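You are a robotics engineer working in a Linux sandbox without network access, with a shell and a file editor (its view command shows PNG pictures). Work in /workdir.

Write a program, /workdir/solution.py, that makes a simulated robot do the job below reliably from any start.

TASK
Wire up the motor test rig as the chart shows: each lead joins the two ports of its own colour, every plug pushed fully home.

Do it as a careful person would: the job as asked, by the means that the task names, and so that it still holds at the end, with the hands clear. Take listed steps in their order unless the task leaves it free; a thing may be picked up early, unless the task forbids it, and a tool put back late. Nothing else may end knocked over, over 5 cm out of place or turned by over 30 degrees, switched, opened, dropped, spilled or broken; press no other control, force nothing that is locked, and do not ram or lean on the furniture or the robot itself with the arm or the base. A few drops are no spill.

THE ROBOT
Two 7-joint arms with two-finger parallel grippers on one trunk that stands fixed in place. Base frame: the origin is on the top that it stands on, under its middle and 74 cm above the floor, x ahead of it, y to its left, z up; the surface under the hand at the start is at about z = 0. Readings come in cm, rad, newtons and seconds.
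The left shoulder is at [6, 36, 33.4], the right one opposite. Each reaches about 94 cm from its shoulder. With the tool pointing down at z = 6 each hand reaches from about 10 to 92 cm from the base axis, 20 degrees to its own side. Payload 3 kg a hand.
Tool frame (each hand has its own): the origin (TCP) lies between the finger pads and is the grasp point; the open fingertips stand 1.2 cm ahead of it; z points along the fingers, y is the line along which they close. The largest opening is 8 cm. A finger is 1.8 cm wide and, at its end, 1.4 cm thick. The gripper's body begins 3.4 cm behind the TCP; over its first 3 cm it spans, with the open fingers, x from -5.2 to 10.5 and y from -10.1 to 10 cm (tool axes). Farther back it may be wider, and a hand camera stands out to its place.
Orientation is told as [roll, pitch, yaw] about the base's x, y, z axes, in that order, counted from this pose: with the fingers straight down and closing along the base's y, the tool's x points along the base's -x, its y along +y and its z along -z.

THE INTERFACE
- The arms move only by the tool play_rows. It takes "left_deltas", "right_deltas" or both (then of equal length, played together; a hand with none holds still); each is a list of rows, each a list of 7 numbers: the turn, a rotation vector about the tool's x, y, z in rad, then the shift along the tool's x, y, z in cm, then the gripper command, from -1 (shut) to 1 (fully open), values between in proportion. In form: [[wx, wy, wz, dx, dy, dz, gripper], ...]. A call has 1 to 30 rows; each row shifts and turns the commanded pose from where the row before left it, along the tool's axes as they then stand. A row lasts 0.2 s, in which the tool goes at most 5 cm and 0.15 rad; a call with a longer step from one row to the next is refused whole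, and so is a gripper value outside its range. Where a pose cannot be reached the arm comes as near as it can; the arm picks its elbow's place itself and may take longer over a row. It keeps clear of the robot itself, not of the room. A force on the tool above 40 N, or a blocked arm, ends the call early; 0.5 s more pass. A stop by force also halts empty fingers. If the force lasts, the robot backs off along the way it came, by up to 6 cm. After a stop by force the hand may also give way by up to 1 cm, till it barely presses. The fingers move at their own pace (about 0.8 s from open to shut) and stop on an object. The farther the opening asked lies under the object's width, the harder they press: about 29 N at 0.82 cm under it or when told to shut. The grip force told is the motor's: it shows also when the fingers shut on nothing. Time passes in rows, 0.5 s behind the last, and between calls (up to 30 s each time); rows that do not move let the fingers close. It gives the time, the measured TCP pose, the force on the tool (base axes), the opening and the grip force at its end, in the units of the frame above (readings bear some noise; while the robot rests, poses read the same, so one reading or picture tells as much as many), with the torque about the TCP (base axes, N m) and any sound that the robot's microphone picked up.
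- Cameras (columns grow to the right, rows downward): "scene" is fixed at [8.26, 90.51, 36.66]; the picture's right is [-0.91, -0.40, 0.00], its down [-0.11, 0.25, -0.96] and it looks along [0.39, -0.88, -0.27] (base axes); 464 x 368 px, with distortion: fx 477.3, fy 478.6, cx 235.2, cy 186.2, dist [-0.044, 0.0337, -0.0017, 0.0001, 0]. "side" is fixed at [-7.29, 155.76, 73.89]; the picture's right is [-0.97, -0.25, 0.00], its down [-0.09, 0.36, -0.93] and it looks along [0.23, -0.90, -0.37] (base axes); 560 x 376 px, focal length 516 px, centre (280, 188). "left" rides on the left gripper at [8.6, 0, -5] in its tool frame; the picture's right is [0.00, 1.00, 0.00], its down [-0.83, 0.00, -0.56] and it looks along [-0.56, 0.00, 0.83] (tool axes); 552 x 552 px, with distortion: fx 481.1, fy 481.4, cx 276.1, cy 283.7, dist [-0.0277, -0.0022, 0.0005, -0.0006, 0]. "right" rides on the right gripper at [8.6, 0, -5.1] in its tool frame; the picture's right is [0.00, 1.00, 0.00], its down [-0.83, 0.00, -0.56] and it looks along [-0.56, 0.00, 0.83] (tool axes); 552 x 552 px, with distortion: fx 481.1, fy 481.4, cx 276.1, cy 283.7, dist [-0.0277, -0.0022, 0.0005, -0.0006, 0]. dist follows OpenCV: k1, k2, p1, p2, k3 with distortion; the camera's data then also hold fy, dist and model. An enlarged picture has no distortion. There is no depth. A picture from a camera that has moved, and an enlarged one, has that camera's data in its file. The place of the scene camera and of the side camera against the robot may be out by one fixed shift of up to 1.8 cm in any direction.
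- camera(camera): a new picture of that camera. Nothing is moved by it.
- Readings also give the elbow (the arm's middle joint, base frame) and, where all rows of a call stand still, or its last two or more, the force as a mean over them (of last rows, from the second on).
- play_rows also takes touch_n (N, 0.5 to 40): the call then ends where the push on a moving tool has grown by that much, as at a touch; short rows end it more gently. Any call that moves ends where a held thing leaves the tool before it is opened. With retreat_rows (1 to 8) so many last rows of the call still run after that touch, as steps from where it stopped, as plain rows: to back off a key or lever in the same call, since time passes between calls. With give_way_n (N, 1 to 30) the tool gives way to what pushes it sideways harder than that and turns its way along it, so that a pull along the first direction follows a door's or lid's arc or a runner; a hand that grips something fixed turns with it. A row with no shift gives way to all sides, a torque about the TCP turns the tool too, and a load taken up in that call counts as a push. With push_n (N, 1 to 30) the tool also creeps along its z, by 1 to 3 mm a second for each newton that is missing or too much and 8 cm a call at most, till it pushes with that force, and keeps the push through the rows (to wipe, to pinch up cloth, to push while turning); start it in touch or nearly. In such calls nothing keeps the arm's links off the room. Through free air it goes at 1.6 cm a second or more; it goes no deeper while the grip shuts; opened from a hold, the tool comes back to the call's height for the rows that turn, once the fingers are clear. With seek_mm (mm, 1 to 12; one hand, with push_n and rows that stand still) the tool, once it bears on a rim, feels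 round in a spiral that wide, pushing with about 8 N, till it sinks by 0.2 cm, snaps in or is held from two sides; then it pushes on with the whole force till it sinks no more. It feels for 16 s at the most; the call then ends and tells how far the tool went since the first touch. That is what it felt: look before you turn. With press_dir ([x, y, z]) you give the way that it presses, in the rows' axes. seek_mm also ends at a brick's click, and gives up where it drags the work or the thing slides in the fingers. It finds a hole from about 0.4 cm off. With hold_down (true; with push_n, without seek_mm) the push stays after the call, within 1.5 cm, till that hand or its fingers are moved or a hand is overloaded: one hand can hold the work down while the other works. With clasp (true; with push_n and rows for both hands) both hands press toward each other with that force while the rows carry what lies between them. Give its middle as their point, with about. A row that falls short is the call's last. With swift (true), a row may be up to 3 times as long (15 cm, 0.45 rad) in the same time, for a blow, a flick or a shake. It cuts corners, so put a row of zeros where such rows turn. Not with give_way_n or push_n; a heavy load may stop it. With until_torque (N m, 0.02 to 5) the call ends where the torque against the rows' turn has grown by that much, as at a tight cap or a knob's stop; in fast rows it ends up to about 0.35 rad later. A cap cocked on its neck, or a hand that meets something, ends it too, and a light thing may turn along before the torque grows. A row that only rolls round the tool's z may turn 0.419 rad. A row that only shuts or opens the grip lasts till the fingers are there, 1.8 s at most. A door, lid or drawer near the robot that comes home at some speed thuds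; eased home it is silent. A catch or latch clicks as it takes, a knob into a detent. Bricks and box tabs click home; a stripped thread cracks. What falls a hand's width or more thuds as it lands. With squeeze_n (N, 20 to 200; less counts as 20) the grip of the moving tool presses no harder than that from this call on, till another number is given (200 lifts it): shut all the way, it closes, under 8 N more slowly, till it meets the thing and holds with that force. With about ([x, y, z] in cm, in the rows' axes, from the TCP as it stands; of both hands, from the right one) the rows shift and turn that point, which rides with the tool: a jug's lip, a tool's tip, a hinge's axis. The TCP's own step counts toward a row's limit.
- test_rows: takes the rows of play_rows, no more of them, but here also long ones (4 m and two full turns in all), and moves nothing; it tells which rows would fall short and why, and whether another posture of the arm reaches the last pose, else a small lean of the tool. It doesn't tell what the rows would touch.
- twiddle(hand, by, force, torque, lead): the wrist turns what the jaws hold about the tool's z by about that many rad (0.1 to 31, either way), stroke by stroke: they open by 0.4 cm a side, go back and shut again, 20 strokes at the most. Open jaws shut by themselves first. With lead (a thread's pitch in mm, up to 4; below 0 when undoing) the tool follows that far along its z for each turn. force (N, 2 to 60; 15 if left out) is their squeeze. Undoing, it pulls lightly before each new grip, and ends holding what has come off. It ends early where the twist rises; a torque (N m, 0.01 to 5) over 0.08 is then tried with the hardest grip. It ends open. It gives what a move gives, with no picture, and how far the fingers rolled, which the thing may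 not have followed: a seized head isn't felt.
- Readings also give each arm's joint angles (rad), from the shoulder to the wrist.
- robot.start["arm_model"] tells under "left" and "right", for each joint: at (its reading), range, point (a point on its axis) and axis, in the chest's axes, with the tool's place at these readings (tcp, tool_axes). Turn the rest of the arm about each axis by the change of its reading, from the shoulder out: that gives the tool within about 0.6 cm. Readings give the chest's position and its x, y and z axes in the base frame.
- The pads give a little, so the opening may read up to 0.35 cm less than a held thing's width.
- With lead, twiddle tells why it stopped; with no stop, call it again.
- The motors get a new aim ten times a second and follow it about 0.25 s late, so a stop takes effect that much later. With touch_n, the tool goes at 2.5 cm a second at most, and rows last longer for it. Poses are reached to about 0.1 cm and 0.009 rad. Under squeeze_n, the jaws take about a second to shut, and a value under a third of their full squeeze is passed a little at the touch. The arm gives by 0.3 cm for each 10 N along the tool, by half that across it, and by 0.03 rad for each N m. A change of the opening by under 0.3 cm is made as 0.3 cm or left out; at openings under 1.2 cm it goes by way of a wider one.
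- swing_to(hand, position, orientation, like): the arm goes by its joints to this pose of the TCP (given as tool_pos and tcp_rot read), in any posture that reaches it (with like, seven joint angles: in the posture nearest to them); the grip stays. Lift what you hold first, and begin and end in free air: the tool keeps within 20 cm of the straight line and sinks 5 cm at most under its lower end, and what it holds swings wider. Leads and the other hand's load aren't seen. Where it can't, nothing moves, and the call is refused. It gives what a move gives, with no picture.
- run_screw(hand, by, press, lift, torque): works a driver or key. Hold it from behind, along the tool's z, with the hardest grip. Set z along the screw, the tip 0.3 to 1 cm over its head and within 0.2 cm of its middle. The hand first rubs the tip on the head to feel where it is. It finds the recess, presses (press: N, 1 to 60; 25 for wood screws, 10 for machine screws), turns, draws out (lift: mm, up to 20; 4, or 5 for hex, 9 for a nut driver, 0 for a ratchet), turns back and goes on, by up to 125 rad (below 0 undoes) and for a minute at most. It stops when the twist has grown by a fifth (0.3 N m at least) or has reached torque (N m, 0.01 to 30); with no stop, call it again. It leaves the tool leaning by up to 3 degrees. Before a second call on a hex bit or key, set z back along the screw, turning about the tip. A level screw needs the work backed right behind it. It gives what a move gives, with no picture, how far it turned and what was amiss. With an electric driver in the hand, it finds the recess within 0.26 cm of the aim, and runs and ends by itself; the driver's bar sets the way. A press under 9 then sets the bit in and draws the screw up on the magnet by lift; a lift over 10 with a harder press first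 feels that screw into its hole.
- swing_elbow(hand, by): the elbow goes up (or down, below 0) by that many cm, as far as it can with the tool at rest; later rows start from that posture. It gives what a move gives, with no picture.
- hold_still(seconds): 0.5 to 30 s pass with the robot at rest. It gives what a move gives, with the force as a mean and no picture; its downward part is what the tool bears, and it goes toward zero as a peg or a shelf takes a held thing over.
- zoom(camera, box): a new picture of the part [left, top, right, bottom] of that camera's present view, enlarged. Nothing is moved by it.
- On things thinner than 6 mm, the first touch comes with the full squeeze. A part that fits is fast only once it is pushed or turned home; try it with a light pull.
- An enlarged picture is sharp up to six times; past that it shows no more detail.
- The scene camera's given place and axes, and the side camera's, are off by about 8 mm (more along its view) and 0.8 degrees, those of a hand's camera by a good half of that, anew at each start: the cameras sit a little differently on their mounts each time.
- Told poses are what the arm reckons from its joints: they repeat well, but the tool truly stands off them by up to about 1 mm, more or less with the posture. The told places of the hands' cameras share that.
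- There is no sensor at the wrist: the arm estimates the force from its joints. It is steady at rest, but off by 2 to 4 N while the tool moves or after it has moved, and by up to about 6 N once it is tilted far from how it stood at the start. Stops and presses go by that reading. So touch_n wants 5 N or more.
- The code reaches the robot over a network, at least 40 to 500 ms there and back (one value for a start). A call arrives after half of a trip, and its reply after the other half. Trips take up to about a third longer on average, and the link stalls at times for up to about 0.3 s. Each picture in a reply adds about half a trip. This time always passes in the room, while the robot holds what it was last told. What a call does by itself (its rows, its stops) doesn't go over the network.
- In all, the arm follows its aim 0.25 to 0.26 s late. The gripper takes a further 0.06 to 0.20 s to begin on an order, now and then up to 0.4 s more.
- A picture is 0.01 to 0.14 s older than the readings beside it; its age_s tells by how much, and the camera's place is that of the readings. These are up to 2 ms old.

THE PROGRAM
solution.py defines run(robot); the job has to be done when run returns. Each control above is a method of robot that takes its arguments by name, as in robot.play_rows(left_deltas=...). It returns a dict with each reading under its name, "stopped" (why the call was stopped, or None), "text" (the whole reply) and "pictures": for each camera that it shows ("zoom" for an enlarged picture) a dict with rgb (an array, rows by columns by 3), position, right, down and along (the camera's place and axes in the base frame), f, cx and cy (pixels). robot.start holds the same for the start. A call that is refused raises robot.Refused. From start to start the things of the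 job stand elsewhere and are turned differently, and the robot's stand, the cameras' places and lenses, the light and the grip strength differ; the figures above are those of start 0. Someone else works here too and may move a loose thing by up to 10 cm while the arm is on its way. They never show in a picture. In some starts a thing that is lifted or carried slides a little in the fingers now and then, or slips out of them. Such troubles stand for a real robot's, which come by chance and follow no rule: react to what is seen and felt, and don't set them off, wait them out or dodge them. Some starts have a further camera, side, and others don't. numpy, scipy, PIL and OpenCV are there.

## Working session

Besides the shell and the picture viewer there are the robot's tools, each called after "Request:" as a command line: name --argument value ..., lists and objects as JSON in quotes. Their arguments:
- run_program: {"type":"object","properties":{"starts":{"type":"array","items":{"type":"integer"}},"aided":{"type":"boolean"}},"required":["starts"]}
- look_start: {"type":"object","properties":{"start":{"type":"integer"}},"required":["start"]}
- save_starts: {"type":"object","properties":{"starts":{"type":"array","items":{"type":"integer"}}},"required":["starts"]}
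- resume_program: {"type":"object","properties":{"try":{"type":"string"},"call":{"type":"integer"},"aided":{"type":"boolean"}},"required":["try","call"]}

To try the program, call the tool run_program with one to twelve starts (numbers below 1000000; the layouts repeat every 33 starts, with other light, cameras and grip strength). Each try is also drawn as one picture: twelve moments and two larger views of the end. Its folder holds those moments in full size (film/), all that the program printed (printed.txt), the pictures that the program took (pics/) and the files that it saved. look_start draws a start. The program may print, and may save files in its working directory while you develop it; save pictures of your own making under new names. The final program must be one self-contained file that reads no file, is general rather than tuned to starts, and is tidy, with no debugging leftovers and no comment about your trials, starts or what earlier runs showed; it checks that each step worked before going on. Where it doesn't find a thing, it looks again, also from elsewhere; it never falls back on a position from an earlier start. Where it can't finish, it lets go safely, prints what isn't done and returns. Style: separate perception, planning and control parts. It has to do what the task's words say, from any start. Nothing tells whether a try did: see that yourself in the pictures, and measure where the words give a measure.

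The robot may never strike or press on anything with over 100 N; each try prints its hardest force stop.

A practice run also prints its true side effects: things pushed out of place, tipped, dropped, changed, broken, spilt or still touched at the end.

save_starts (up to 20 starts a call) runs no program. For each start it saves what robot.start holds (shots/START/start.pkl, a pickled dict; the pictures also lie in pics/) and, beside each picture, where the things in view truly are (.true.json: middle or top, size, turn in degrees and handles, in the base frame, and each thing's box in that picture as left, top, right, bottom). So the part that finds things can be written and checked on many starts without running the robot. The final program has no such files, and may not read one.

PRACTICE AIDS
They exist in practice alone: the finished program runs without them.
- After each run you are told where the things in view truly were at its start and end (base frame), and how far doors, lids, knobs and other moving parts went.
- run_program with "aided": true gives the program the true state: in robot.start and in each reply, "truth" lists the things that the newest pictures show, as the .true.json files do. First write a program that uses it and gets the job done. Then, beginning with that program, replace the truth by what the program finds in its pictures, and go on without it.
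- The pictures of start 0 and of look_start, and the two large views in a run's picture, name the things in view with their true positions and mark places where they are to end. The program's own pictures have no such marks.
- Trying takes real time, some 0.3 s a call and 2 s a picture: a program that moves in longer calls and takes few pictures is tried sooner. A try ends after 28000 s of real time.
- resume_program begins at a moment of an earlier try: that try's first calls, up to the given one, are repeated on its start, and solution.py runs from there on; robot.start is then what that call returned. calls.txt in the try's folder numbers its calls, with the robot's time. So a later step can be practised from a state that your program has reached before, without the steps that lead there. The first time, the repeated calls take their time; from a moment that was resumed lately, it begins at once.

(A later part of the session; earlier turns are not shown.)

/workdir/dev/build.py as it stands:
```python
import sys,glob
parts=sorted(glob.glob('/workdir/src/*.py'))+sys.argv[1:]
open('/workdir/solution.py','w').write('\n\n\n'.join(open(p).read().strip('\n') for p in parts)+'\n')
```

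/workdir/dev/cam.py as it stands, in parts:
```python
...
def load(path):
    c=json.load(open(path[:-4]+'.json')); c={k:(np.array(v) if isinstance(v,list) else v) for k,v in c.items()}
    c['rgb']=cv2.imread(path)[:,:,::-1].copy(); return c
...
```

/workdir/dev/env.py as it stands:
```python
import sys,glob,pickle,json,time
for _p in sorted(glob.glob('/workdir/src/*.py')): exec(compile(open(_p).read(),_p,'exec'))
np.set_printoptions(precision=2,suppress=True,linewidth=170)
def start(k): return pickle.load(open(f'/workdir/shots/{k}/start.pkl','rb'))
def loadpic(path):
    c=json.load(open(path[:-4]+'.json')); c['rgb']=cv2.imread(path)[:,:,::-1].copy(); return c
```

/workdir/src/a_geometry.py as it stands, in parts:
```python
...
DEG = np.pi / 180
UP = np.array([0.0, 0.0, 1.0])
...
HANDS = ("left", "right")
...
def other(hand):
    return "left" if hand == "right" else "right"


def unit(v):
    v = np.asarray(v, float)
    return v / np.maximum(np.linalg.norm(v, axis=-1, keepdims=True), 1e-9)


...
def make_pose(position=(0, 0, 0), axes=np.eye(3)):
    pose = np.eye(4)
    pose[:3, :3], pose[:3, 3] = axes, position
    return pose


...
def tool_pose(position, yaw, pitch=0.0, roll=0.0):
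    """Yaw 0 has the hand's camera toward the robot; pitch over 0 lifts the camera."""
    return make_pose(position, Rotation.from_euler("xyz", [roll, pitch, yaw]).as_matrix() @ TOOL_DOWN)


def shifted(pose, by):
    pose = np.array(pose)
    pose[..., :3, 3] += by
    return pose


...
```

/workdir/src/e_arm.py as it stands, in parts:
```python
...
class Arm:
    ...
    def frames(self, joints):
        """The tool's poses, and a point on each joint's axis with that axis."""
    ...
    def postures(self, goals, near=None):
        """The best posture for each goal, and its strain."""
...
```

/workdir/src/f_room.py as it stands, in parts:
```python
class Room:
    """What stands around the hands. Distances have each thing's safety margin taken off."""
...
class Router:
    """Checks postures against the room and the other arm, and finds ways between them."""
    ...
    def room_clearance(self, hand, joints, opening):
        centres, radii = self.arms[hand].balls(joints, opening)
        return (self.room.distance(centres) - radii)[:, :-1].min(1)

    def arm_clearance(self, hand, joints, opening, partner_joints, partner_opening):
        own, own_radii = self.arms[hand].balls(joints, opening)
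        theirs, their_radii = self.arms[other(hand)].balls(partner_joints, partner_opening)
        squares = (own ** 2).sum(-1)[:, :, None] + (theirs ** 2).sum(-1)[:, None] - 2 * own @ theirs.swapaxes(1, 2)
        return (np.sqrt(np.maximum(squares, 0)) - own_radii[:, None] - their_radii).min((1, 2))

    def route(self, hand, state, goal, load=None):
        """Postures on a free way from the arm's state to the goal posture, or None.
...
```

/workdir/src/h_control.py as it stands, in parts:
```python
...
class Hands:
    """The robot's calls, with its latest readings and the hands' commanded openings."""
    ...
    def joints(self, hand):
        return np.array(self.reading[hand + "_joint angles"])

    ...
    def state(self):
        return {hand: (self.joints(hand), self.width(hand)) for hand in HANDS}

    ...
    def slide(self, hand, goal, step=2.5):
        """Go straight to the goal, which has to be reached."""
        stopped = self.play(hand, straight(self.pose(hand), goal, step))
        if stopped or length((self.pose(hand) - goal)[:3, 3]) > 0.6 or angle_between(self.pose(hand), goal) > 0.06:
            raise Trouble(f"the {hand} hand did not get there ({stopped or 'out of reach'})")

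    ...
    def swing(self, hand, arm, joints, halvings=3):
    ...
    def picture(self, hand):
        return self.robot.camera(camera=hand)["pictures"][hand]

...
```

```bash
cd /workdir && cat > dev/x_survey.py <<'E'
import pickle,time,traceback
CAMERA=make_pose((8.6,0,-5),np.column_stack([(0,1,0),unit((-.83,0,-.56)),unit((-.56,0,.83))]))
def viewing_pose(target,distance,yaw,pitch):
    pose=tool_pose((0,0,0),yaw,pitch); cam=pose@CAMERA
    return shifted(pose,np.asarray(target)-distance*cam[:3,2]-cam[:3,3])
def rest(s): return tool_pose((37,s*36,29),-s*90*DEG,0)
def run(robot):
    log=[]; F=open('log.txt','w')
    try: run2(robot,log,F)
    except Exception as e: traceback.print_exc(file=F); print('EXC',str(e)[:100])
    pickle.dump(log,open('survey.pkl','wb')); F.close()
def run2(robot,log,F):
    H=Hands(robot); room=Room(); R=Router(robot.start,room)
    def go(h,pose):
        q,c=R.arms[h].postures(pose[None],H.joints(h))
        if not np.isfinite(c[0]): print('no posture',h,pose[:3,3]); return False
        cl=R.room_clearance(h,q,8)[0]; ac=R.arm_clearance(h,q,8,H.joints(other(h))[None],8)[0]
        if min(cl,ac-2)<0: print('no room',h,pose[:3,3],cl,ac); return False
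        t=time.time(); way=R.route(h,H.state(),q[0])
        if way is None: print('no way',h,pose[:3,3]); return False
        for j in way: H.swing(h,R.arms[h],j)
        print(h,len(way),H.reading['t'],ac,np.abs(H.joints(h)-q[0]).max().round(3),(H.pose(h)-pose)[:3,3].round(2),file=F); return True
    def look(h,tag):
        r=robot.camera(camera=h); log.append((tag,h,r['pictures'][h],r.get('truth'),H.pose(h)))
    for h in HANDS:
        p=H.pose(h); H.slide(h,shifted(p,UP*max(36-p[2,3],0.1)),4)
    for h in HANDS:
        s=R.arms[h].side
        for x,y in ((40,22),(15,19)):
            if go(h,viewing_pose((x,s*y,0),46,0,34*DEG)): look(h,'over')
        if h=='right' and go(h,viewing_pose((42,-36,0),42,0,25*DEG)): look(h,'wall')
        go(h,rest(s)); look(h,'rest')
    for h in HANDS:
        s=R.arms[h].side
        if go(h,viewing_pose((35,3,0),40,0,34*DEG)): look(h,'mid')
        for yaw,pitch in ((0,5),(-50,5),(-95,0),(-95,36),(-140,30)):
            if go(h,viewing_pose((34,3,2.6),27,s*yaw*DEG,pitch*DEG)): look(h,'cal')
        go(h,rest(s))
E
cat > dev/t6.py <<'E'
exec(open('dev/env.py').read()); exec(open('dev/x_survey.py').read())
s=start(0); R=Router(s,Room())
Q={h:R.arms[h].postures(rest(R.arms[h].side)[None])[0] for h in HANDS}
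for h in HANDS:
  A=R.arms[h]; sd=A.side
  for p in (rest(sd),viewing_pose((42,sd*36,0),42,0,25*DEG),*[viewing_pose((34,3,2.6),27,sd*yaw*DEG,pitch*DEG) for yaw,pitch in ((0,5),(-50,5),(-95,0),(-95,36),(-140,30))]):
    q2,c=A.postures(p[None]); print(h,q2,c,A.frames(q2)[1][0,3],R.room_clearance(h,q2,8),R.arm_clearance(h,q2,8,Q[other(h)],8))
E
python3 dev/t6.py; python3 dev/build.py dev/x_survey.py; rm -rf runs/02[12]_*
```

```text
left [[ 0.   -0.73  0.    2.84 -0.    1.03 -1.57]] [0.38] [-8.94 36.   62.46] [6.39] [49.01]
left [[ 0.01 -0.32 -0.01  2.36 -0.    1.53  0.  ]] [0.] [ 3.95 36.09 66.01] [7.46] [50.52]
left [[ 0.85 -0.2   0.09  2.65  0.13  0.74  0.84]] [0.06] [ 6.55 34.2  66.02] [12.07] [24.52]
left [[ 0.85 -0.24  0.02  2.69  0.01  0.78 -0.01]] [0.09] [ 6.15 35.58 66.07] [13.23] [30.83]
left [[ 0.7  -0.25  0.05  2.73  0.02  0.66 -0.93]] [0.16] [ 5.86 35.53 66.07] [9.29] [35.18]
left [[ 1.05  0.24  0.03  2.08 -0.34  1.38 -0.42]] [0.] [13.57 22.42 62.13] [10.13] [10.04]
left [[ 1.01 -0.06  0.09  2.5  -0.64  0.94 -0.9 ]] [0.] [ 8.65 30.39 65.48] [8.83] [20.16]
right [[-0.   -0.73 -0.    2.84 -0.    1.03 -1.57]] [0.38] [ -8.95 -36.    62.44] [3.5] [49.01]
right [[ 0.01 -0.32 -0.01  2.36 -0.    1.53  0.  ]] [0.] [  3.95 -36.09  66.01] [3.47] [50.51]
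right [[ 0.93 -0.06  0.09  2.5   0.12  0.75  0.93]] [0.] [  9.18 -30.54  65.46] [13.23] [14.83]
right [[ 1.   -0.11 -0.04  2.54  0.    0.79  0.08]] [0.] [  8.97 -32.11  65.71] [11.5] [17.12]
right [[ 0.86 -0.12 -0.01  2.6  -0.    0.67 -0.81]] [0.02] [  8.88 -32.82  65.79] [9.29] [21.71]
right [[ 1.21  0.39 -0.09  1.87 -0.28  1.45 -0.43]] [0.] [ 13.65 -18.04  59.61] [8.99] [1.69]
right [[ 1.08  0.08  0.09  2.32 -0.61  1.   -0.88]] [0.] [ 10.49 -26.22  64.26] [12.45] [7.49]
```

```bash
cd /workdir && sed -i 's/(-95,36)/(-95,28)/' dev/x_survey.py && python3 dev/build.py dev/x_survey.py
```

```text
(no output)
```

Request:
run_program --starts '[0,1,2,3,4,5,6,7,8,9,10]' --aided true

```text
start 0: the program ran to its end; ended at 52 s after 46 calls; force stops 0; side effects: none; picture: runs/023_start0/film.png
truly, at the start (base frame, cm): red lead middle [49.9, 33.1, 0.3]; red plug middle [45.2, 26.7, 0.6], turned 162.0 degrees; red plug middle [49.3, 25.2, 0.6], turned 162.0 degrees; black lead middle [37.0, 29.1, 0.3]; black plug middle [32.7, 22.3, 0.6], turned 165.0 degrees; black plug middle [37.0, 21.1, 0.6], turned 166.0 degrees; blue lead middle [42.1, -22.8, 0.3]; yellow lead middle [35.1, -25.2, 0.3]; yellow plug middle [30.8, -18.5, 0.6], turned -162.0 degrees; yellow plug middle [35.0, -17.2, 0.6], turned -162.0 degrees; orange lead middle [27.0, -19.9, 0.3]; orange plug middle [20.6, -15.2, 0.6], turned -140.0 degrees; orange plug middle [24.0, -12.4, 0.6], turned -140.0 degrees; white lead middle [23.7, 34.5, 0.3]; white plug middle [21.5, 27.1, 0.6], turned -129.0 degrees; white plug middle [25.9, 27.1, 0.6], turned -163.0 degrees
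truly, at the end (base frame, cm): red lead middle [49.9, 33.1, 0.3]; red plug middle [45.2, 26.7, 0.6], turned 162.0 degrees; red plug middle [49.3, 25.2, 0.6], turned 162.0 degrees; black lead middle [37.0, 29.1, 0.3]; black plug middle [32.7, 22.3, 0.6], turned 165.0 degrees; black plug middle [37.0, 21.1, 0.6], turned 166.0 degrees; blue lead middle [42.1, -22.8, 0.3]; blue plug middle [39.4, -15.3, 0.6], turned -174.0 degrees; blue plug middle [43.7, -15.0, 0.6], turned -174.0 degrees; yellow lead middle [35.1, -25.2, 0.3]; yellow plug middle [30.8, -18.5, 0.6], turned -162.0 degrees; yellow plug middle [35.0, -17.2, 0.6], turned -162.0 degrees; orange lead middle [27.0, -19.9, 0.3]; orange plug middle [20.6, -15.2, 0.6], turned -140.0 degrees; orange plug middle [24.0, -12.4, 0.6], turned -140.0 degrees; white lead middle [23.7, 34.5, 0.3]

start 1: the program ran to its end; ended at 54 s after 46 calls; force stops 0; side effects: none; picture: runs/023_start1/film.png
truly, at the start (base frame, cm): red lead middle [42.9, 31.4, 0.3]; red plug middle [40.0, 24.0, 0.6], turned 177.0 degrees; red plug middle [44.4, 23.6, 0.6], turned 177.0 degrees; black lead middle [33.9, 35.1, 0.3]; black plug middle [31.3, 27.6, 0.6], turned 178.0 degrees; black plug middle [35.7, 27.4, 0.6], turned 179.0 degrees; blue lead middle [46.0, -26.4, 0.3]; blue plug middle [40.6, -20.5, 0.6], turned -151.0 degrees; blue plug middle [44.6, -18.6, 0.6], turned -152.0 degrees; yellow lead middle [34.2, -24.7, 0.3]; yellow plug middle [31.9, -17.0, 0.6], turned -178.0 degrees; yellow plug middle [36.3, -17.0, 0.6], turned -178.0 degrees; orange lead middle [13.0, -16.0, 0.3]; orange plug middle [14.7, -8.3, 0.6], turned 153.0 degrees; orange plug middle [18.6, -10.4, 0.6], turned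 153.0 degrees; white lead middle [10.3, 18.0, 0.3]
truly, at the end (base frame, cm): red lead middle [42.9, 31.4, 0.3]; red plug middle [40.0, 24.0, 0.6], turned 177.0 degrees; red plug middle [44.4, 23.6, 0.6], turned 177.0 degrees; black lead middle [33.9, 35.1, 0.3]; black plug middle [31.3, 27.6, 0.6], turned 178.0 degrees; black plug middle [35.7, 27.4, 0.6], turned 179.0 degrees; blue lead middle [46.0, -26.4, 0.3]; blue plug middle [40.6, -20.5, 0.6], turned -151.0 degrees; blue plug middle [44.6, -18.6, 0.6], turned -152.0 degrees; yellow lead middle [34.2, -24.7, 0.3]; yellow plug middle [31.9, -17.0, 0.6], turned -178.0 degrees; yellow plug middle [36.3, -17.0, 0.6], turned -178.0 degrees; orange lead middle [13.0, -16.0, 0.3]; orange plug middle [14.7, -8.3, 0.6], turned 153.0 degrees; orange plug middle [18.6, -10.4, 0.6], turned 153.0 degrees; white lead middle [10.3, 18.0, 0.3]

start 2: the program ran to its end; ended at 60 s after 46 calls; force stops 0; side effects: none; picture: runs/023_start2/film.png
truly, at the start (base frame, cm): red lead middle [49.3, 29.7, 0.3]; red plug middle [44.3, 23.5, 0.6], turned 159.0 degrees; red plug middle [48.4, 21.8, 0.6], turned 159.0 degrees; black lead middle [32.0, 28.4, 0.3]; black plug middle [32.6, 20.4, 0.6], turned -158.0 degrees; black plug middle [36.7, 21.9, 0.6], turned -158.0 degrees; blue lead middle [40.9, -22.2, 0.3]; blue plug middle [43.7, -14.7, 0.6], turned 177.0 degrees; yellow lead middle [31.9, -27.1, 0.3]; yellow plug middle [32.7, -19.2, 0.6], turned 160.0 degrees; yellow plug middle [36.8, -20.8, 0.6], turned 160.0 degrees; orange lead middle [8.2, -18.5, 0.3]; orange plug middle [11.0, -11.1, 0.6], turned 145.0 degrees; orange plug middle [14.5, -13.7, 0.6], turned 145.0 degrees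; white lead middle [24.3, 33.9, 0.3]; white plug middle [20.3, 27.3, 0.6], turned -144.0 degrees
truly, at the end (base frame, cm): red lead middle [49.3, 29.7, 0.3]; red plug middle [44.3, 23.5, 0.6], turned 159.0 degrees; red plug middle [48.4, 21.8, 0.6], turned 159.0 degrees; black lead middle [32.0, 28.4, 0.3]; black plug middle [32.6, 20.4, 0.6], turned -158.0 degrees; black plug middle [36.7, 21.9, 0.6], turned -158.0 degrees; blue lead middle [40.9, -22.2, 0.3]; blue plug middle [39.3, -14.4, 0.6], turned 178.0 degrees; blue plug middle [43.7, -14.7, 0.6], turned 177.0 degrees; yellow lead middle [31.9, -27.1, 0.3]; yellow plug middle [32.7, -19.2, 0.6], turned 160.0 degrees; yellow plug middle [36.8, -20.8, 0.6], turned 160.0 degrees; orange lead middle [8.2, -18.5, 0.3]; orange plug middle [11.0, -11.1, 0.6], turned 145.0 degrees; orange plug middle [14.5, -13.7, 0.6], turned 145.0 degrees; white lead middle [24.3, 33.9, 0.3]

start 3: the program ran to its end; ended at 64 s after 46 calls; force stops 0; side effects: none; picture: runs/023_start3/film.png
truly, at the start (base frame, cm): red lead middle [41.1, 31.3, 0.3]; red plug middle [39.1, 23.6, 0.6], turned -176.0 degrees; red plug middle [43.5, 23.8, 0.6], turned -176.0 degrees; black lead middle [33.2, 30.3, 0.3]; black plug middle [31.4, 22.5, 0.6], turned -175.0 degrees; black plug middle [35.8, 22.8, 0.6], turned -174.0 degrees; blue lead middle [41.5, -28.4, 0.3]; blue plug middle [39.9, -20.6, 0.6], turned 178.0 degrees; blue plug middle [44.3, -20.9, 0.6], turned 177.0 degrees; yellow lead middle [33.5, -26.2, 0.3]; yellow plug middle [31.2, -18.6, 0.6], turned -177.0 degrees; yellow plug middle [35.6, -18.5, 0.6], turned -177.0 degrees; orange lead middle [20.8, -21.4, 0.3]; orange plug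 middle [21.1, -13.4, 0.6], turned 163.0 degrees; orange plug middle [25.3, -14.8, 0.6], turned 163.0 degrees; white lead middle [25.7, 34.6, 0.3]
truly, at the end (base frame, cm): red lead middle [41.1, 31.3, 0.3]; red plug middle [39.1, 23.6, 0.6], turned -176.0 degrees; red plug middle [43.5, 23.8, 0.6], turned -176.0 degrees; black lead middle [33.2, 30.3, 0.3]; black plug middle [31.4, 22.5, 0.6], turned -175.0 degrees; black plug middle [35.8, 22.8, 0.6], turned -174.0 degrees; blue lead middle [41.5, -28.4, 0.3]; blue plug middle [39.9, -20.6, 0.6], turned 178.0 degrees; blue plug middle [44.3, -20.9, 0.6], turned 177.0 degrees; yellow lead middle [33.5, -26.2, 0.3]; yellow plug middle [31.2, -18.6, 0.6], turned -177.0 degrees; yellow plug middle [35.6, -18.5, 0.6], turned -177.0 degrees; orange lead middle [20.8, -21.4, 0.3]; orange plug middle [21.1, -13.4, 0.6], turned 163.0 degrees; orange plug middle [25.3, -14.8, 0.6], turned 163.0 degrees; white lead middle [25.7, 34.6, 0.3]

start 4: the program ran to its end; ended at 60 s after 46 calls; force stops 0; side effects: none; picture: runs/023_start4/film.png
truly, at the start (base frame, cm): red lead middle [39.4, 29.4, 0.3]; red plug middle [40.5, 21.6, 0.6], turned -153.0 degrees; red plug middle [44.6, 23.4, 0.6], turned -153.0 degrees; black lead middle [31.4, 32.9, 0.3]; black plug middle [29.5, 25.1, 0.6], turned -176.0 degrees; black plug middle [33.9, 25.3, 0.6], turned -175.0 degrees; blue lead middle [55.3, -20.6, 0.3]; blue plug middle [50.1, -14.4, 0.6], turned -154.0 degrees; blue plug middle [54.1, -12.6, 0.6], turned -154.0 degrees; yellow lead middle [39.1, -27.3, 0.3]; yellow plug middle [33.7, -21.5, 0.6], turned -152.0 degrees; yellow plug middle [37.6, -19.5, 0.6], turned -152.0 degrees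; orange lead middle [22.4, -19.0, 0.3]; orange plug middle [18.3, -12.2, 0.6], turned -163.0 degrees; orange plug middle [22.6, -11.1, 0.6], turned -163.0 degrees; white lead middle [18.7, 20.8, 0.3]
truly, at the end (base frame, cm): red lead middle [39.4, 29.4, 0.3]; red plug middle [40.5, 21.6, 0.6], turned -153.0 degrees; red plug middle [44.6, 23.4, 0.6], turned -153.0 degrees; black lead middle [31.4, 32.9, 0.3]; black plug middle [29.5, 25.1, 0.6], turned -176.0 degrees; black plug middle [33.9, 25.3, 0.6], turned -175.0 degrees; blue lead middle [55.3, -20.6, 0.3]; blue plug middle [50.1, -14.4, 0.6], turned -154.0 degrees; blue plug middle [54.1, -12.6, 0.6], turned -154.0 degrees; yellow lead middle [39.1, -27.3, 0.3]; yellow plug middle [33.7, -21.5, 0.6], turned -152.0 degrees; yellow plug middle [37.6, -19.5, 0.6], turned -152.0 degrees; orange lead middle [22.4, -19.0, 0.3]; orange plug middle [18.3, -12.2, 0.6], turned -163.0 degrees; orange plug middle [22.6, -11.1, 0.6], turned -163.0 degrees; white lead middle [18.7, 20.8, 0.3]

start 5: the program ran to its end; ended at 61 s after 46 calls; force stops 0; side effects: none; picture: runs/023_start5/film.png
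truly, at the start (base frame, cm): red lead middle [40.8, 29.5, 0.3]; red plug middle [40.0, 21.6, 0.6], turned -167.0 degrees; red plug middle [44.4, 22.4, 0.6], turned -167.0 degrees; black lead middle [33.8, 30.1, 0.3]; black plug middle [31.2, 22.5, 0.6], turned 179.0 degrees; black plug middle [35.6, 22.3, 0.6], turned 180.0 degrees; blue lead middle [43.0, -29.9, 0.3]; blue plug middle [39.7, -22.6, 0.6], turned -169.0 degrees; blue plug middle [44.0, -22.0, 0.6], turned -170.0 degrees; yellow lead middle [22.6, -19.9, 0.3]; yellow plug middle [18.4, -12.9, 0.6], turned -174.0 degrees; yellow plug middle [22.8, -12.9, 0.6], turned -177.0 degrees; orange lead middle [20.5, -32.0, 0.3]; orange plug middle [20.1, -24.1, 0.6], turned 170.0 degrees; orange plug middle [24.4, -25.1, 0.6], turned -178.0 degrees; white lead middle [24.6, 18.2, 0.3]
truly, at the end (base frame, cm): red lead middle [40.8, 29.5, 0.3]; red plug middle [40.0, 21.6, 0.6], turned -167.0 degrees; red plug middle [44.4, 22.4, 0.6], turned -167.0 degrees; black lead middle [33.8, 30.1, 0.3]; black plug middle [31.2, 22.5, 0.6], turned 179.0 degrees; black plug middle [35.6, 22.3, 0.6], turned 180.0 degrees; blue lead middle [43.0, -29.9, 0.3]; blue plug middle [39.7, -22.6, 0.6], turned -169.0 degrees; blue plug middle [44.0, -22.0, 0.6], turned -170.0 degrees; yellow lead middle [22.6, -19.9, 0.3]; yellow plug middle [18.4, -12.9, 0.6], turned -174.0 degrees; yellow plug middle [22.8, -12.9, 0.6], turned -177.0 degrees; orange lead middle [20.5, -32.0, 0.3]; orange plug middle [20.1, -24.1, 0.6], turned 170.0 degrees; orange plug middle [24.4, -25.1, 0.6], turned -178.0 degrees; white lead middle [24.6, 18.2, 0.3]

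start 6: the program ran to its end; ended at 56 s after 46 calls; force stops 0; side effects: none; picture: runs/023_start6/film.png
truly, at the start (base frame, cm): red lead middle [39.9, 30.4, 0.3]; red plug middle [34.0, 25.1, 0.6], turned 150.0 degrees; red plug middle [37.8, 22.8, 0.6], turned 150.0 degrees; black lead middle [21.2, 28.3, 0.3]; black plug middle [21.3, 20.3, 0.6], turned -162.0 degrees; black plug middle [25.5, 21.5, 0.6], turned -161.0 degrees; blue lead middle [31.5, -24.9, 0.3]; blue plug middle [28.8, -17.3, 0.6], turned -174.0 degrees; blue plug middle [33.2, -17.1, 0.6], turned -175.0 degrees; yellow lead middle [23.3, -22.3, 0.3]; yellow plug middle [19.9, -15.1, 0.6], turned -169.0 degrees; yellow plug middle [24.3, -14.4, 0.6], turned -169.0 degrees; orange lead middle [6.9, -20.8, 0.3]; orange plug middle [2.9, -13.9, 0.6], turned -164.0 degrees; orange plug middle [7.2, -12.8, 0.6], turned -164.0 degrees; white lead middle [4.4, 17.3, 0.3]
truly, at the end (base frame, cm): red lead middle [39.9, 30.4, 0.3]; red plug middle [34.0, 25.1, 0.6], turned 150.0 degrees; red plug middle [37.8, 22.8, 0.6], turned 150.0 degrees; black lead middle [21.2, 28.3, 0.3]; black plug middle [21.3, 20.3, 0.6], turned -162.0 degrees; black plug middle [25.5, 21.5, 0.6], turned -161.0 degrees; blue lead middle [31.5, -24.9, 0.3]; blue plug middle [28.8, -17.3, 0.6], turned -174.0 degrees; blue plug middle [33.2, -17.1, 0.6], turned -175.0 degrees; yellow lead middle [23.3, -22.3, 0.3]; yellow plug middle [19.9, -15.1, 0.6], turned -169.0 degrees; yellow plug middle [24.3, -14.4, 0.6], turned -169.0 degrees; orange lead middle [6.9, -20.8, 0.3]; orange plug middle [2.9, -13.9, 0.6], turned -164.0 degrees; orange plug middle [7.2, -12.8, 0.6], turned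 -164.0 degrees; white lead middle [4.4, 17.3, 0.3]

start 7: the program ran to its end; ended at 65 s after 46 calls; force stops 0; side effects: none; picture: runs/023_start7/film.png
truly, at the start (base frame, cm): red lead middle [50.6, 29.6, 0.3]; red plug middle [47.3, 22.4, 0.6], turned 174.0 degrees; red plug middle [51.7, 21.8, 0.6], turned 174.0 degrees; black lead middle [37.5, 31.8, 0.3]; black plug middle [34.3, 24.5, 0.6], turned 173.0 degrees; black plug middle [38.6, 23.9, 0.6], turned 174.0 degrees; blue lead middle [45.0, -23.1, 0.3]; blue plug middle [40.0, -16.8, 0.6], turned -155.0 degrees; blue plug middle [44.1, -15.1, 0.6], turned -156.0 degrees; yellow lead middle [33.3, -23.1, 0.3]; yellow plug middle [30.1, -15.8, 0.6], turned -170.0 degrees; yellow plug middle [34.4, -15.2, 0.6], turned -170.0 degrees; orange lead middle [18.4, -15.7, 0.3]; orange plug middle [19.2, -7.8, 0.6], turned 160.0 degrees; orange plug middle [23.3, -9.4, 0.6], turned 160.0 degrees; white lead middle [19.6, 20.2, 0.3]
truly, at the end (base frame, cm): red lead middle [50.6, 29.6, 0.3]; red plug middle [47.3, 22.4, 0.6], turned 174.0 degrees; red plug middle [51.7, 21.8, 0.6], turned 174.0 degrees; black lead middle [37.5, 31.8, 0.3]; black plug middle [34.3, 24.5, 0.6], turned 173.0 degrees; black plug middle [38.6, 23.9, 0.6], turned 174.0 degrees; blue lead middle [45.0, -23.1, 0.3]; blue plug middle [40.0, -16.8, 0.6], turned -155.0 degrees; blue plug middle [44.1, -15.1, 0.6], turned -156.0 degrees; yellow lead middle [33.3, -23.1, 0.3]; yellow plug middle [30.1, -15.8, 0.6], turned -170.0 degrees; yellow plug middle [34.4, -15.2, 0.6], turned -170.0 degrees; orange lead middle [18.4, -15.7, 0.3]; orange plug middle [19.2, -7.8, 0.6], turned 160.0 degrees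; orange plug middle [23.3, -9.4, 0.6], turned 160.0 degrees; white lead middle [19.6, 20.2, 0.3]

start 8: the program ran to its end; ended at 54 s after 46 calls; force stops 0; side effects: none; picture: runs/023_start8/film.png
truly, at the start (base frame, cm): red lead middle [44.4, 34.8, 0.3]; red plug middle [40.0, 28.2, 0.6], turned 165.0 degrees; red plug middle [44.2, 26.8, 0.6], turned 165.0 degrees; black lead middle [32.8, 34.2, 0.3]; black plug middle [31.6, 26.3, 0.6], turned -171.0 degrees; black plug middle [36.0, 26.9, 0.6], turned -170.0 degrees; blue lead middle [50.8, -24.5, 0.3]; blue plug middle [48.4, -16.9, 0.6], turned -145.0 degrees; yellow lead middle [35.7, -29.1, 0.3]; yellow plug middle [31.1, -22.6, 0.6], turned -159.0 degrees; yellow plug middle [35.3, -21.1, 0.6], turned -159.0 degrees; orange lead middle [23.7, -19.5, 0.3]; orange plug middle [17.4, -14.5, 0.6], turned -142.0 degrees; orange plug middle [21.0, -12.0, 0.6], turned -143.0 degrees; white lead middle [25.6, 26.9, 0.3]; white plug middle [19.2, 22.5, 0.6], turned -169.0 degrees
truly, at the end (base frame, cm): red lead middle [44.4, 34.8, 0.3]; red plug middle [40.0, 28.2, 0.6], turned 165.0 degrees; red plug middle [44.2, 26.8, 0.6], turned 165.0 degrees; black lead middle [32.8, 34.2, 0.3]; black plug middle [31.6, 26.3, 0.6], turned -171.0 degrees; black plug middle [36.0, 26.9, 0.6], turned -170.0 degrees; blue lead middle [50.8, -24.5, 0.3]; blue plug middle [44.8, -19.3, 0.6], turned -144.0 degrees; blue plug middle [48.4, -16.9, 0.6], turned -145.0 degrees; yellow lead middle [35.7, -29.1, 0.3]; yellow plug middle [31.1, -22.6, 0.6], turned -159.0 degrees; yellow plug middle [35.3, -21.1, 0.6], turned -159.0 degrees; orange lead middle [23.7, -19.5, 0.3]; orange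 plug middle [17.4, -14.5, 0.6], turned -142.0 degrees; orange plug middle [21.0, -12.0, 0.6], turned -143.0 degrees; white lead middle [25.6, 26.9, 0.3]

start 9: the program ran to its end; ended at 52 s after 46 calls; force stops 0; side effects: none; picture: runs/023_start9/film.png
truly, at the start (base frame, cm): red lead middle [45.2, 30.4, 0.3]; red plug middle [40.6, 24.0, 0.6], turned 163.0 degrees; red plug middle [44.7, 22.5, 0.6], turned 163.0 degrees; black lead middle [33.8, 32.9, 0.3]; black plug middle [30.5, 25.6, 0.6], turned 173.0 degrees; black plug middle [34.8, 25.0, 0.6], turned 174.0 degrees; blue lead middle [41.8, -29.0, 0.3]; blue plug middle [42.9, -21.6, 0.6], turned 156.0 degrees; blue plug middle [45.2, -21.8, 0.6], turned 171.0 degrees; yellow lead middle [34.9, -26.1, 0.3]; yellow plug middle [32.1, -18.3, 0.6], turned -170.0 degrees; yellow plug middle [36.6, -18.6, 0.6], turned -174.0 degrees; orange lead middle [20.7, -20.9, 0.3]; orange plug middle [16.7, -13.9, 0.6], turned -164.0 degrees; orange plug middle [21.0, -12.9, 0.6], turned -165.0 degrees; white lead middle [18.2, 20.9, 0.3]
truly, at the end (base frame, cm): red lead middle [45.2, 30.4, 0.3]; red plug middle [40.6, 24.0, 0.6], turned 163.0 degrees; red plug middle [44.7, 22.5, 0.6], turned 163.0 degrees; black lead middle [33.8, 32.9, 0.3]; black plug middle [30.5, 25.6, 0.6], turned 173.0 degrees; black plug middle [34.8, 25.0, 0.6], turned 174.0 degrees; blue lead middle [41.8, -29.0, 0.3]; blue plug middle [42.9, -21.6, 0.6], turned 156.0 degrees; blue plug middle [45.2, -21.8, 0.6], turned 171.0 degrees; yellow lead middle [34.9, -26.1, 0.3]; yellow plug middle [32.1, -18.3, 0.6], turned -170.0 degrees; yellow plug middle [36.6, -18.6, 0.6], turned -174.0 degrees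; orange lead middle [20.7, -20.9, 0.3]; orange plug middle [16.7, -13.9, 0.6], turned -164.0 degrees; orange plug middle [21.0, -12.9, 0.6], turned -165.0 degrees; white lead middle [18.2, 20.9, 0.3]

start 10: the program ran to its end; ended at 53 s after 46 calls; force stops 0; side effects: none; picture: runs/023_start10/film.png
truly, at the start (base frame, cm): red lead middle [38.2, 34.6, 0.3]; red plug middle [40.5, 27.0, 0.6], turned -144.0 degrees; red plug middle [44.2, 29.4, 0.6], turned -145.0 degrees; black lead middle [19.1, 22.2, 0.3]; black plug middle [19.7, 14.2, 0.6], turned -158.0 degrees; black plug middle [23.8, 15.7, 0.6], turned -158.0 degrees; blue lead middle [42.5, -26.6, 0.3]; blue plug middle [45.1, -19.0, 0.6], turned 179.0 degrees; yellow lead middle [34.0, -24.4, 0.3]; yellow plug middle [30.5, -17.3, 0.6], turned -168.0 degrees; yellow plug middle [34.8, -16.5, 0.6], turned -168.0 degrees; orange lead middle [13.9, -19.7, 0.3]; orange plug middle [14.5, -11.8, 0.6], turned 162.0 degrees; orange plug middle [18.6, -13.3, 0.6], turned 162.0 degrees; white lead middle [35.2, 27.8, 0.3]; white plug middle [34.7, 20.1, 0.6], turned -151.0 degrees
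truly, at the end (base frame, cm): red lead middle [38.2, 34.6, 0.3]; red plug middle [40.5, 27.0, 0.6], turned -144.0 degrees; red plug middle [44.2, 29.4, 0.6], turned -145.0 degrees; black lead middle [19.1, 22.2, 0.3]; black plug middle [19.7, 14.2, 0.6], turned -158.0 degrees; black plug middle [23.8, 15.7, 0.6], turned -158.0 degrees; blue lead middle [42.5, -26.6, 0.3]; blue plug middle [40.7, -18.8, 0.6], turned 180.0 degrees; blue plug middle [45.1, -19.0, 0.6], turned 179.0 degrees; yellow lead middle [34.0, -24.4, 0.3]; yellow plug middle [30.5, -17.3, 0.6], turned -168.0 degrees; yellow plug middle [34.8, -16.5, 0.6], turned -168.0 degrees; orange lead middle [13.9, -19.7, 0.3]; orange plug middle [14.5, -11.8, 0.6], turned 162.0 degrees; orange plug middle [18.6, -13.3, 0.6], turned 162.0 degrees; white lead middle [35.2, 27.8, 0.3]
```

```bash
cd /workdir && cat > src/c_vision.py <<'E'
# =============================================================================
# Perception
# =============================================================================

class View:
    """A picture with its camera. mount corrects the told place of a hand's camera."""

    def __init__(self, picture, mount=np.eye(4)):
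        axes = np.column_stack([picture["right"], picture["down"], picture["along"]])
        self.told = make_pose(picture["position"], Rotation.from_matrix(axes).as_matrix())
        self.pose = self.told @ mount
        self.image = np.ascontiguousarray(picture["rgb"], np.float32)
        self.focal = np.array([picture["f"], picture.get("fy", picture["f"])])
        self.centre = np.array([picture["cx"], picture["cy"]])
        self.dist = picture.get("dist", (0, 0, 0, 0, 0))

    def project(self, points):
        local = (np.asarray(points, float) - self.pose[:3, 3]) @ self.pose[:3, :3]
        depth = np.maximum(local[..., 2], 1e-3)
        x, y = local[..., 0] / depth, local[..., 1] / depth
        k1, k2, p1, p2, k3 = self.dist
        r2 = np.minimum(x * x + y * y, 1.5)
        radial = 1 + r2 * (k1 + r2 * (k2 + r2 * k3))
        bent = np.stack([x * radial + 2 * p1 * x * y + p2 * (r2 + 2 * x * x),
                         y * radial + 2 * p2 * x * y + p1 * (r2 + 2 * y * y)], -1)
        return np.clip(bent * self.focal + self.centre, -1e4, 1e4)

    def shows(self, points, border=2):
        pixels = self.project(points)
        return ((pixels > border) & (pixels < np.array(self.image.shape[1::-1]) - 1 - border)).all(-1)

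    def sample(self, points, image=None):
        """The picture's (or another image's) values where the points appear."""
        image = self.image if image is None else image
        pixels = self.project(points).astype(np.float32).reshape(-1, 2)
        padded = np.resize(pixels, (len(pixels) // 512 + 1, 512, 2))
        values = cv2.remap(image, padded, None, cv2.INTER_LINEAR, borderMode=cv2.BORDER_REPLICATE)
        return values.reshape(-1, *image.shape[2:])[:len(pixels)].reshape(np.shape(points)[:-1] + image.shape[2:])


def grid(low, high, step, height):
    """Points on a level plane; x grows with the rows and y with the columns."""
    x, y = np.meshgrid(np.arange(low[0], high[0], step), np.arange(low[1], high[1], step), indexing="ij")
    return np.stack([x, y, np.full_like(x, height, float)], -1)
E
cat >> dev/env.py <<'E'
def survey(k):
    return pickle.load(open(sorted(glob.glob(f'/workdir/runs/*_start{k}/survey.pkl'))[-1],'rb'))
def save(ims,cols,path='/workdir/dev/a.png',scale=1):
    h=max(i.shape[0] for i in ims); w=max(i.shape[1] for i in ims); out=[]
    for i in ims:
        if i.ndim==2: i=np.dstack([i]*3)
        o=np.zeros((h+2,w+2,3),np.uint8); o[:i.shape[0],:i.shape[1]]=np.clip(i,0,255); out.append(o)
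    while len(out)%cols: out.append(out[0]*0)
    a=np.vstack([np.hstack(out[i:i+cols]) for i in range(0,len(out),cols)])
    cv2.imwrite(path,cv2.resize(a,None,fx=scale,fy=scale,interpolation=cv2.INTER_AREA)[:,:,::-1])
E
cat > dev/t7.py <<'E'
exec(open('dev/env.py').read())
ims=[]
for k in range(11):
    L=survey(k); V=[View(p) for t,h,p,_,_ in L if t=='over']; W=[View(p) for t,h,p,_,_ in L if t=='wall'][0]
    G=grid((0,-60),(66,46),.2,0); im=np.zeros(G.shape)
    for v,m in ((W,G[...,1]<-30),(V[1],G[...,1]>0),(V[3],G[...,1]<=0),(V[0],(G[...,1]>0)&(G[...,0]>22)),(V[2],(G[...,1]<=0)&(G[...,0]>22))):
        m=m&v.shows(G); im[m]=v.sample(G)[m]
    ims.append(im)
save(ims,3)
E
python3 dev/t7.py
```

```text
(no output)
```

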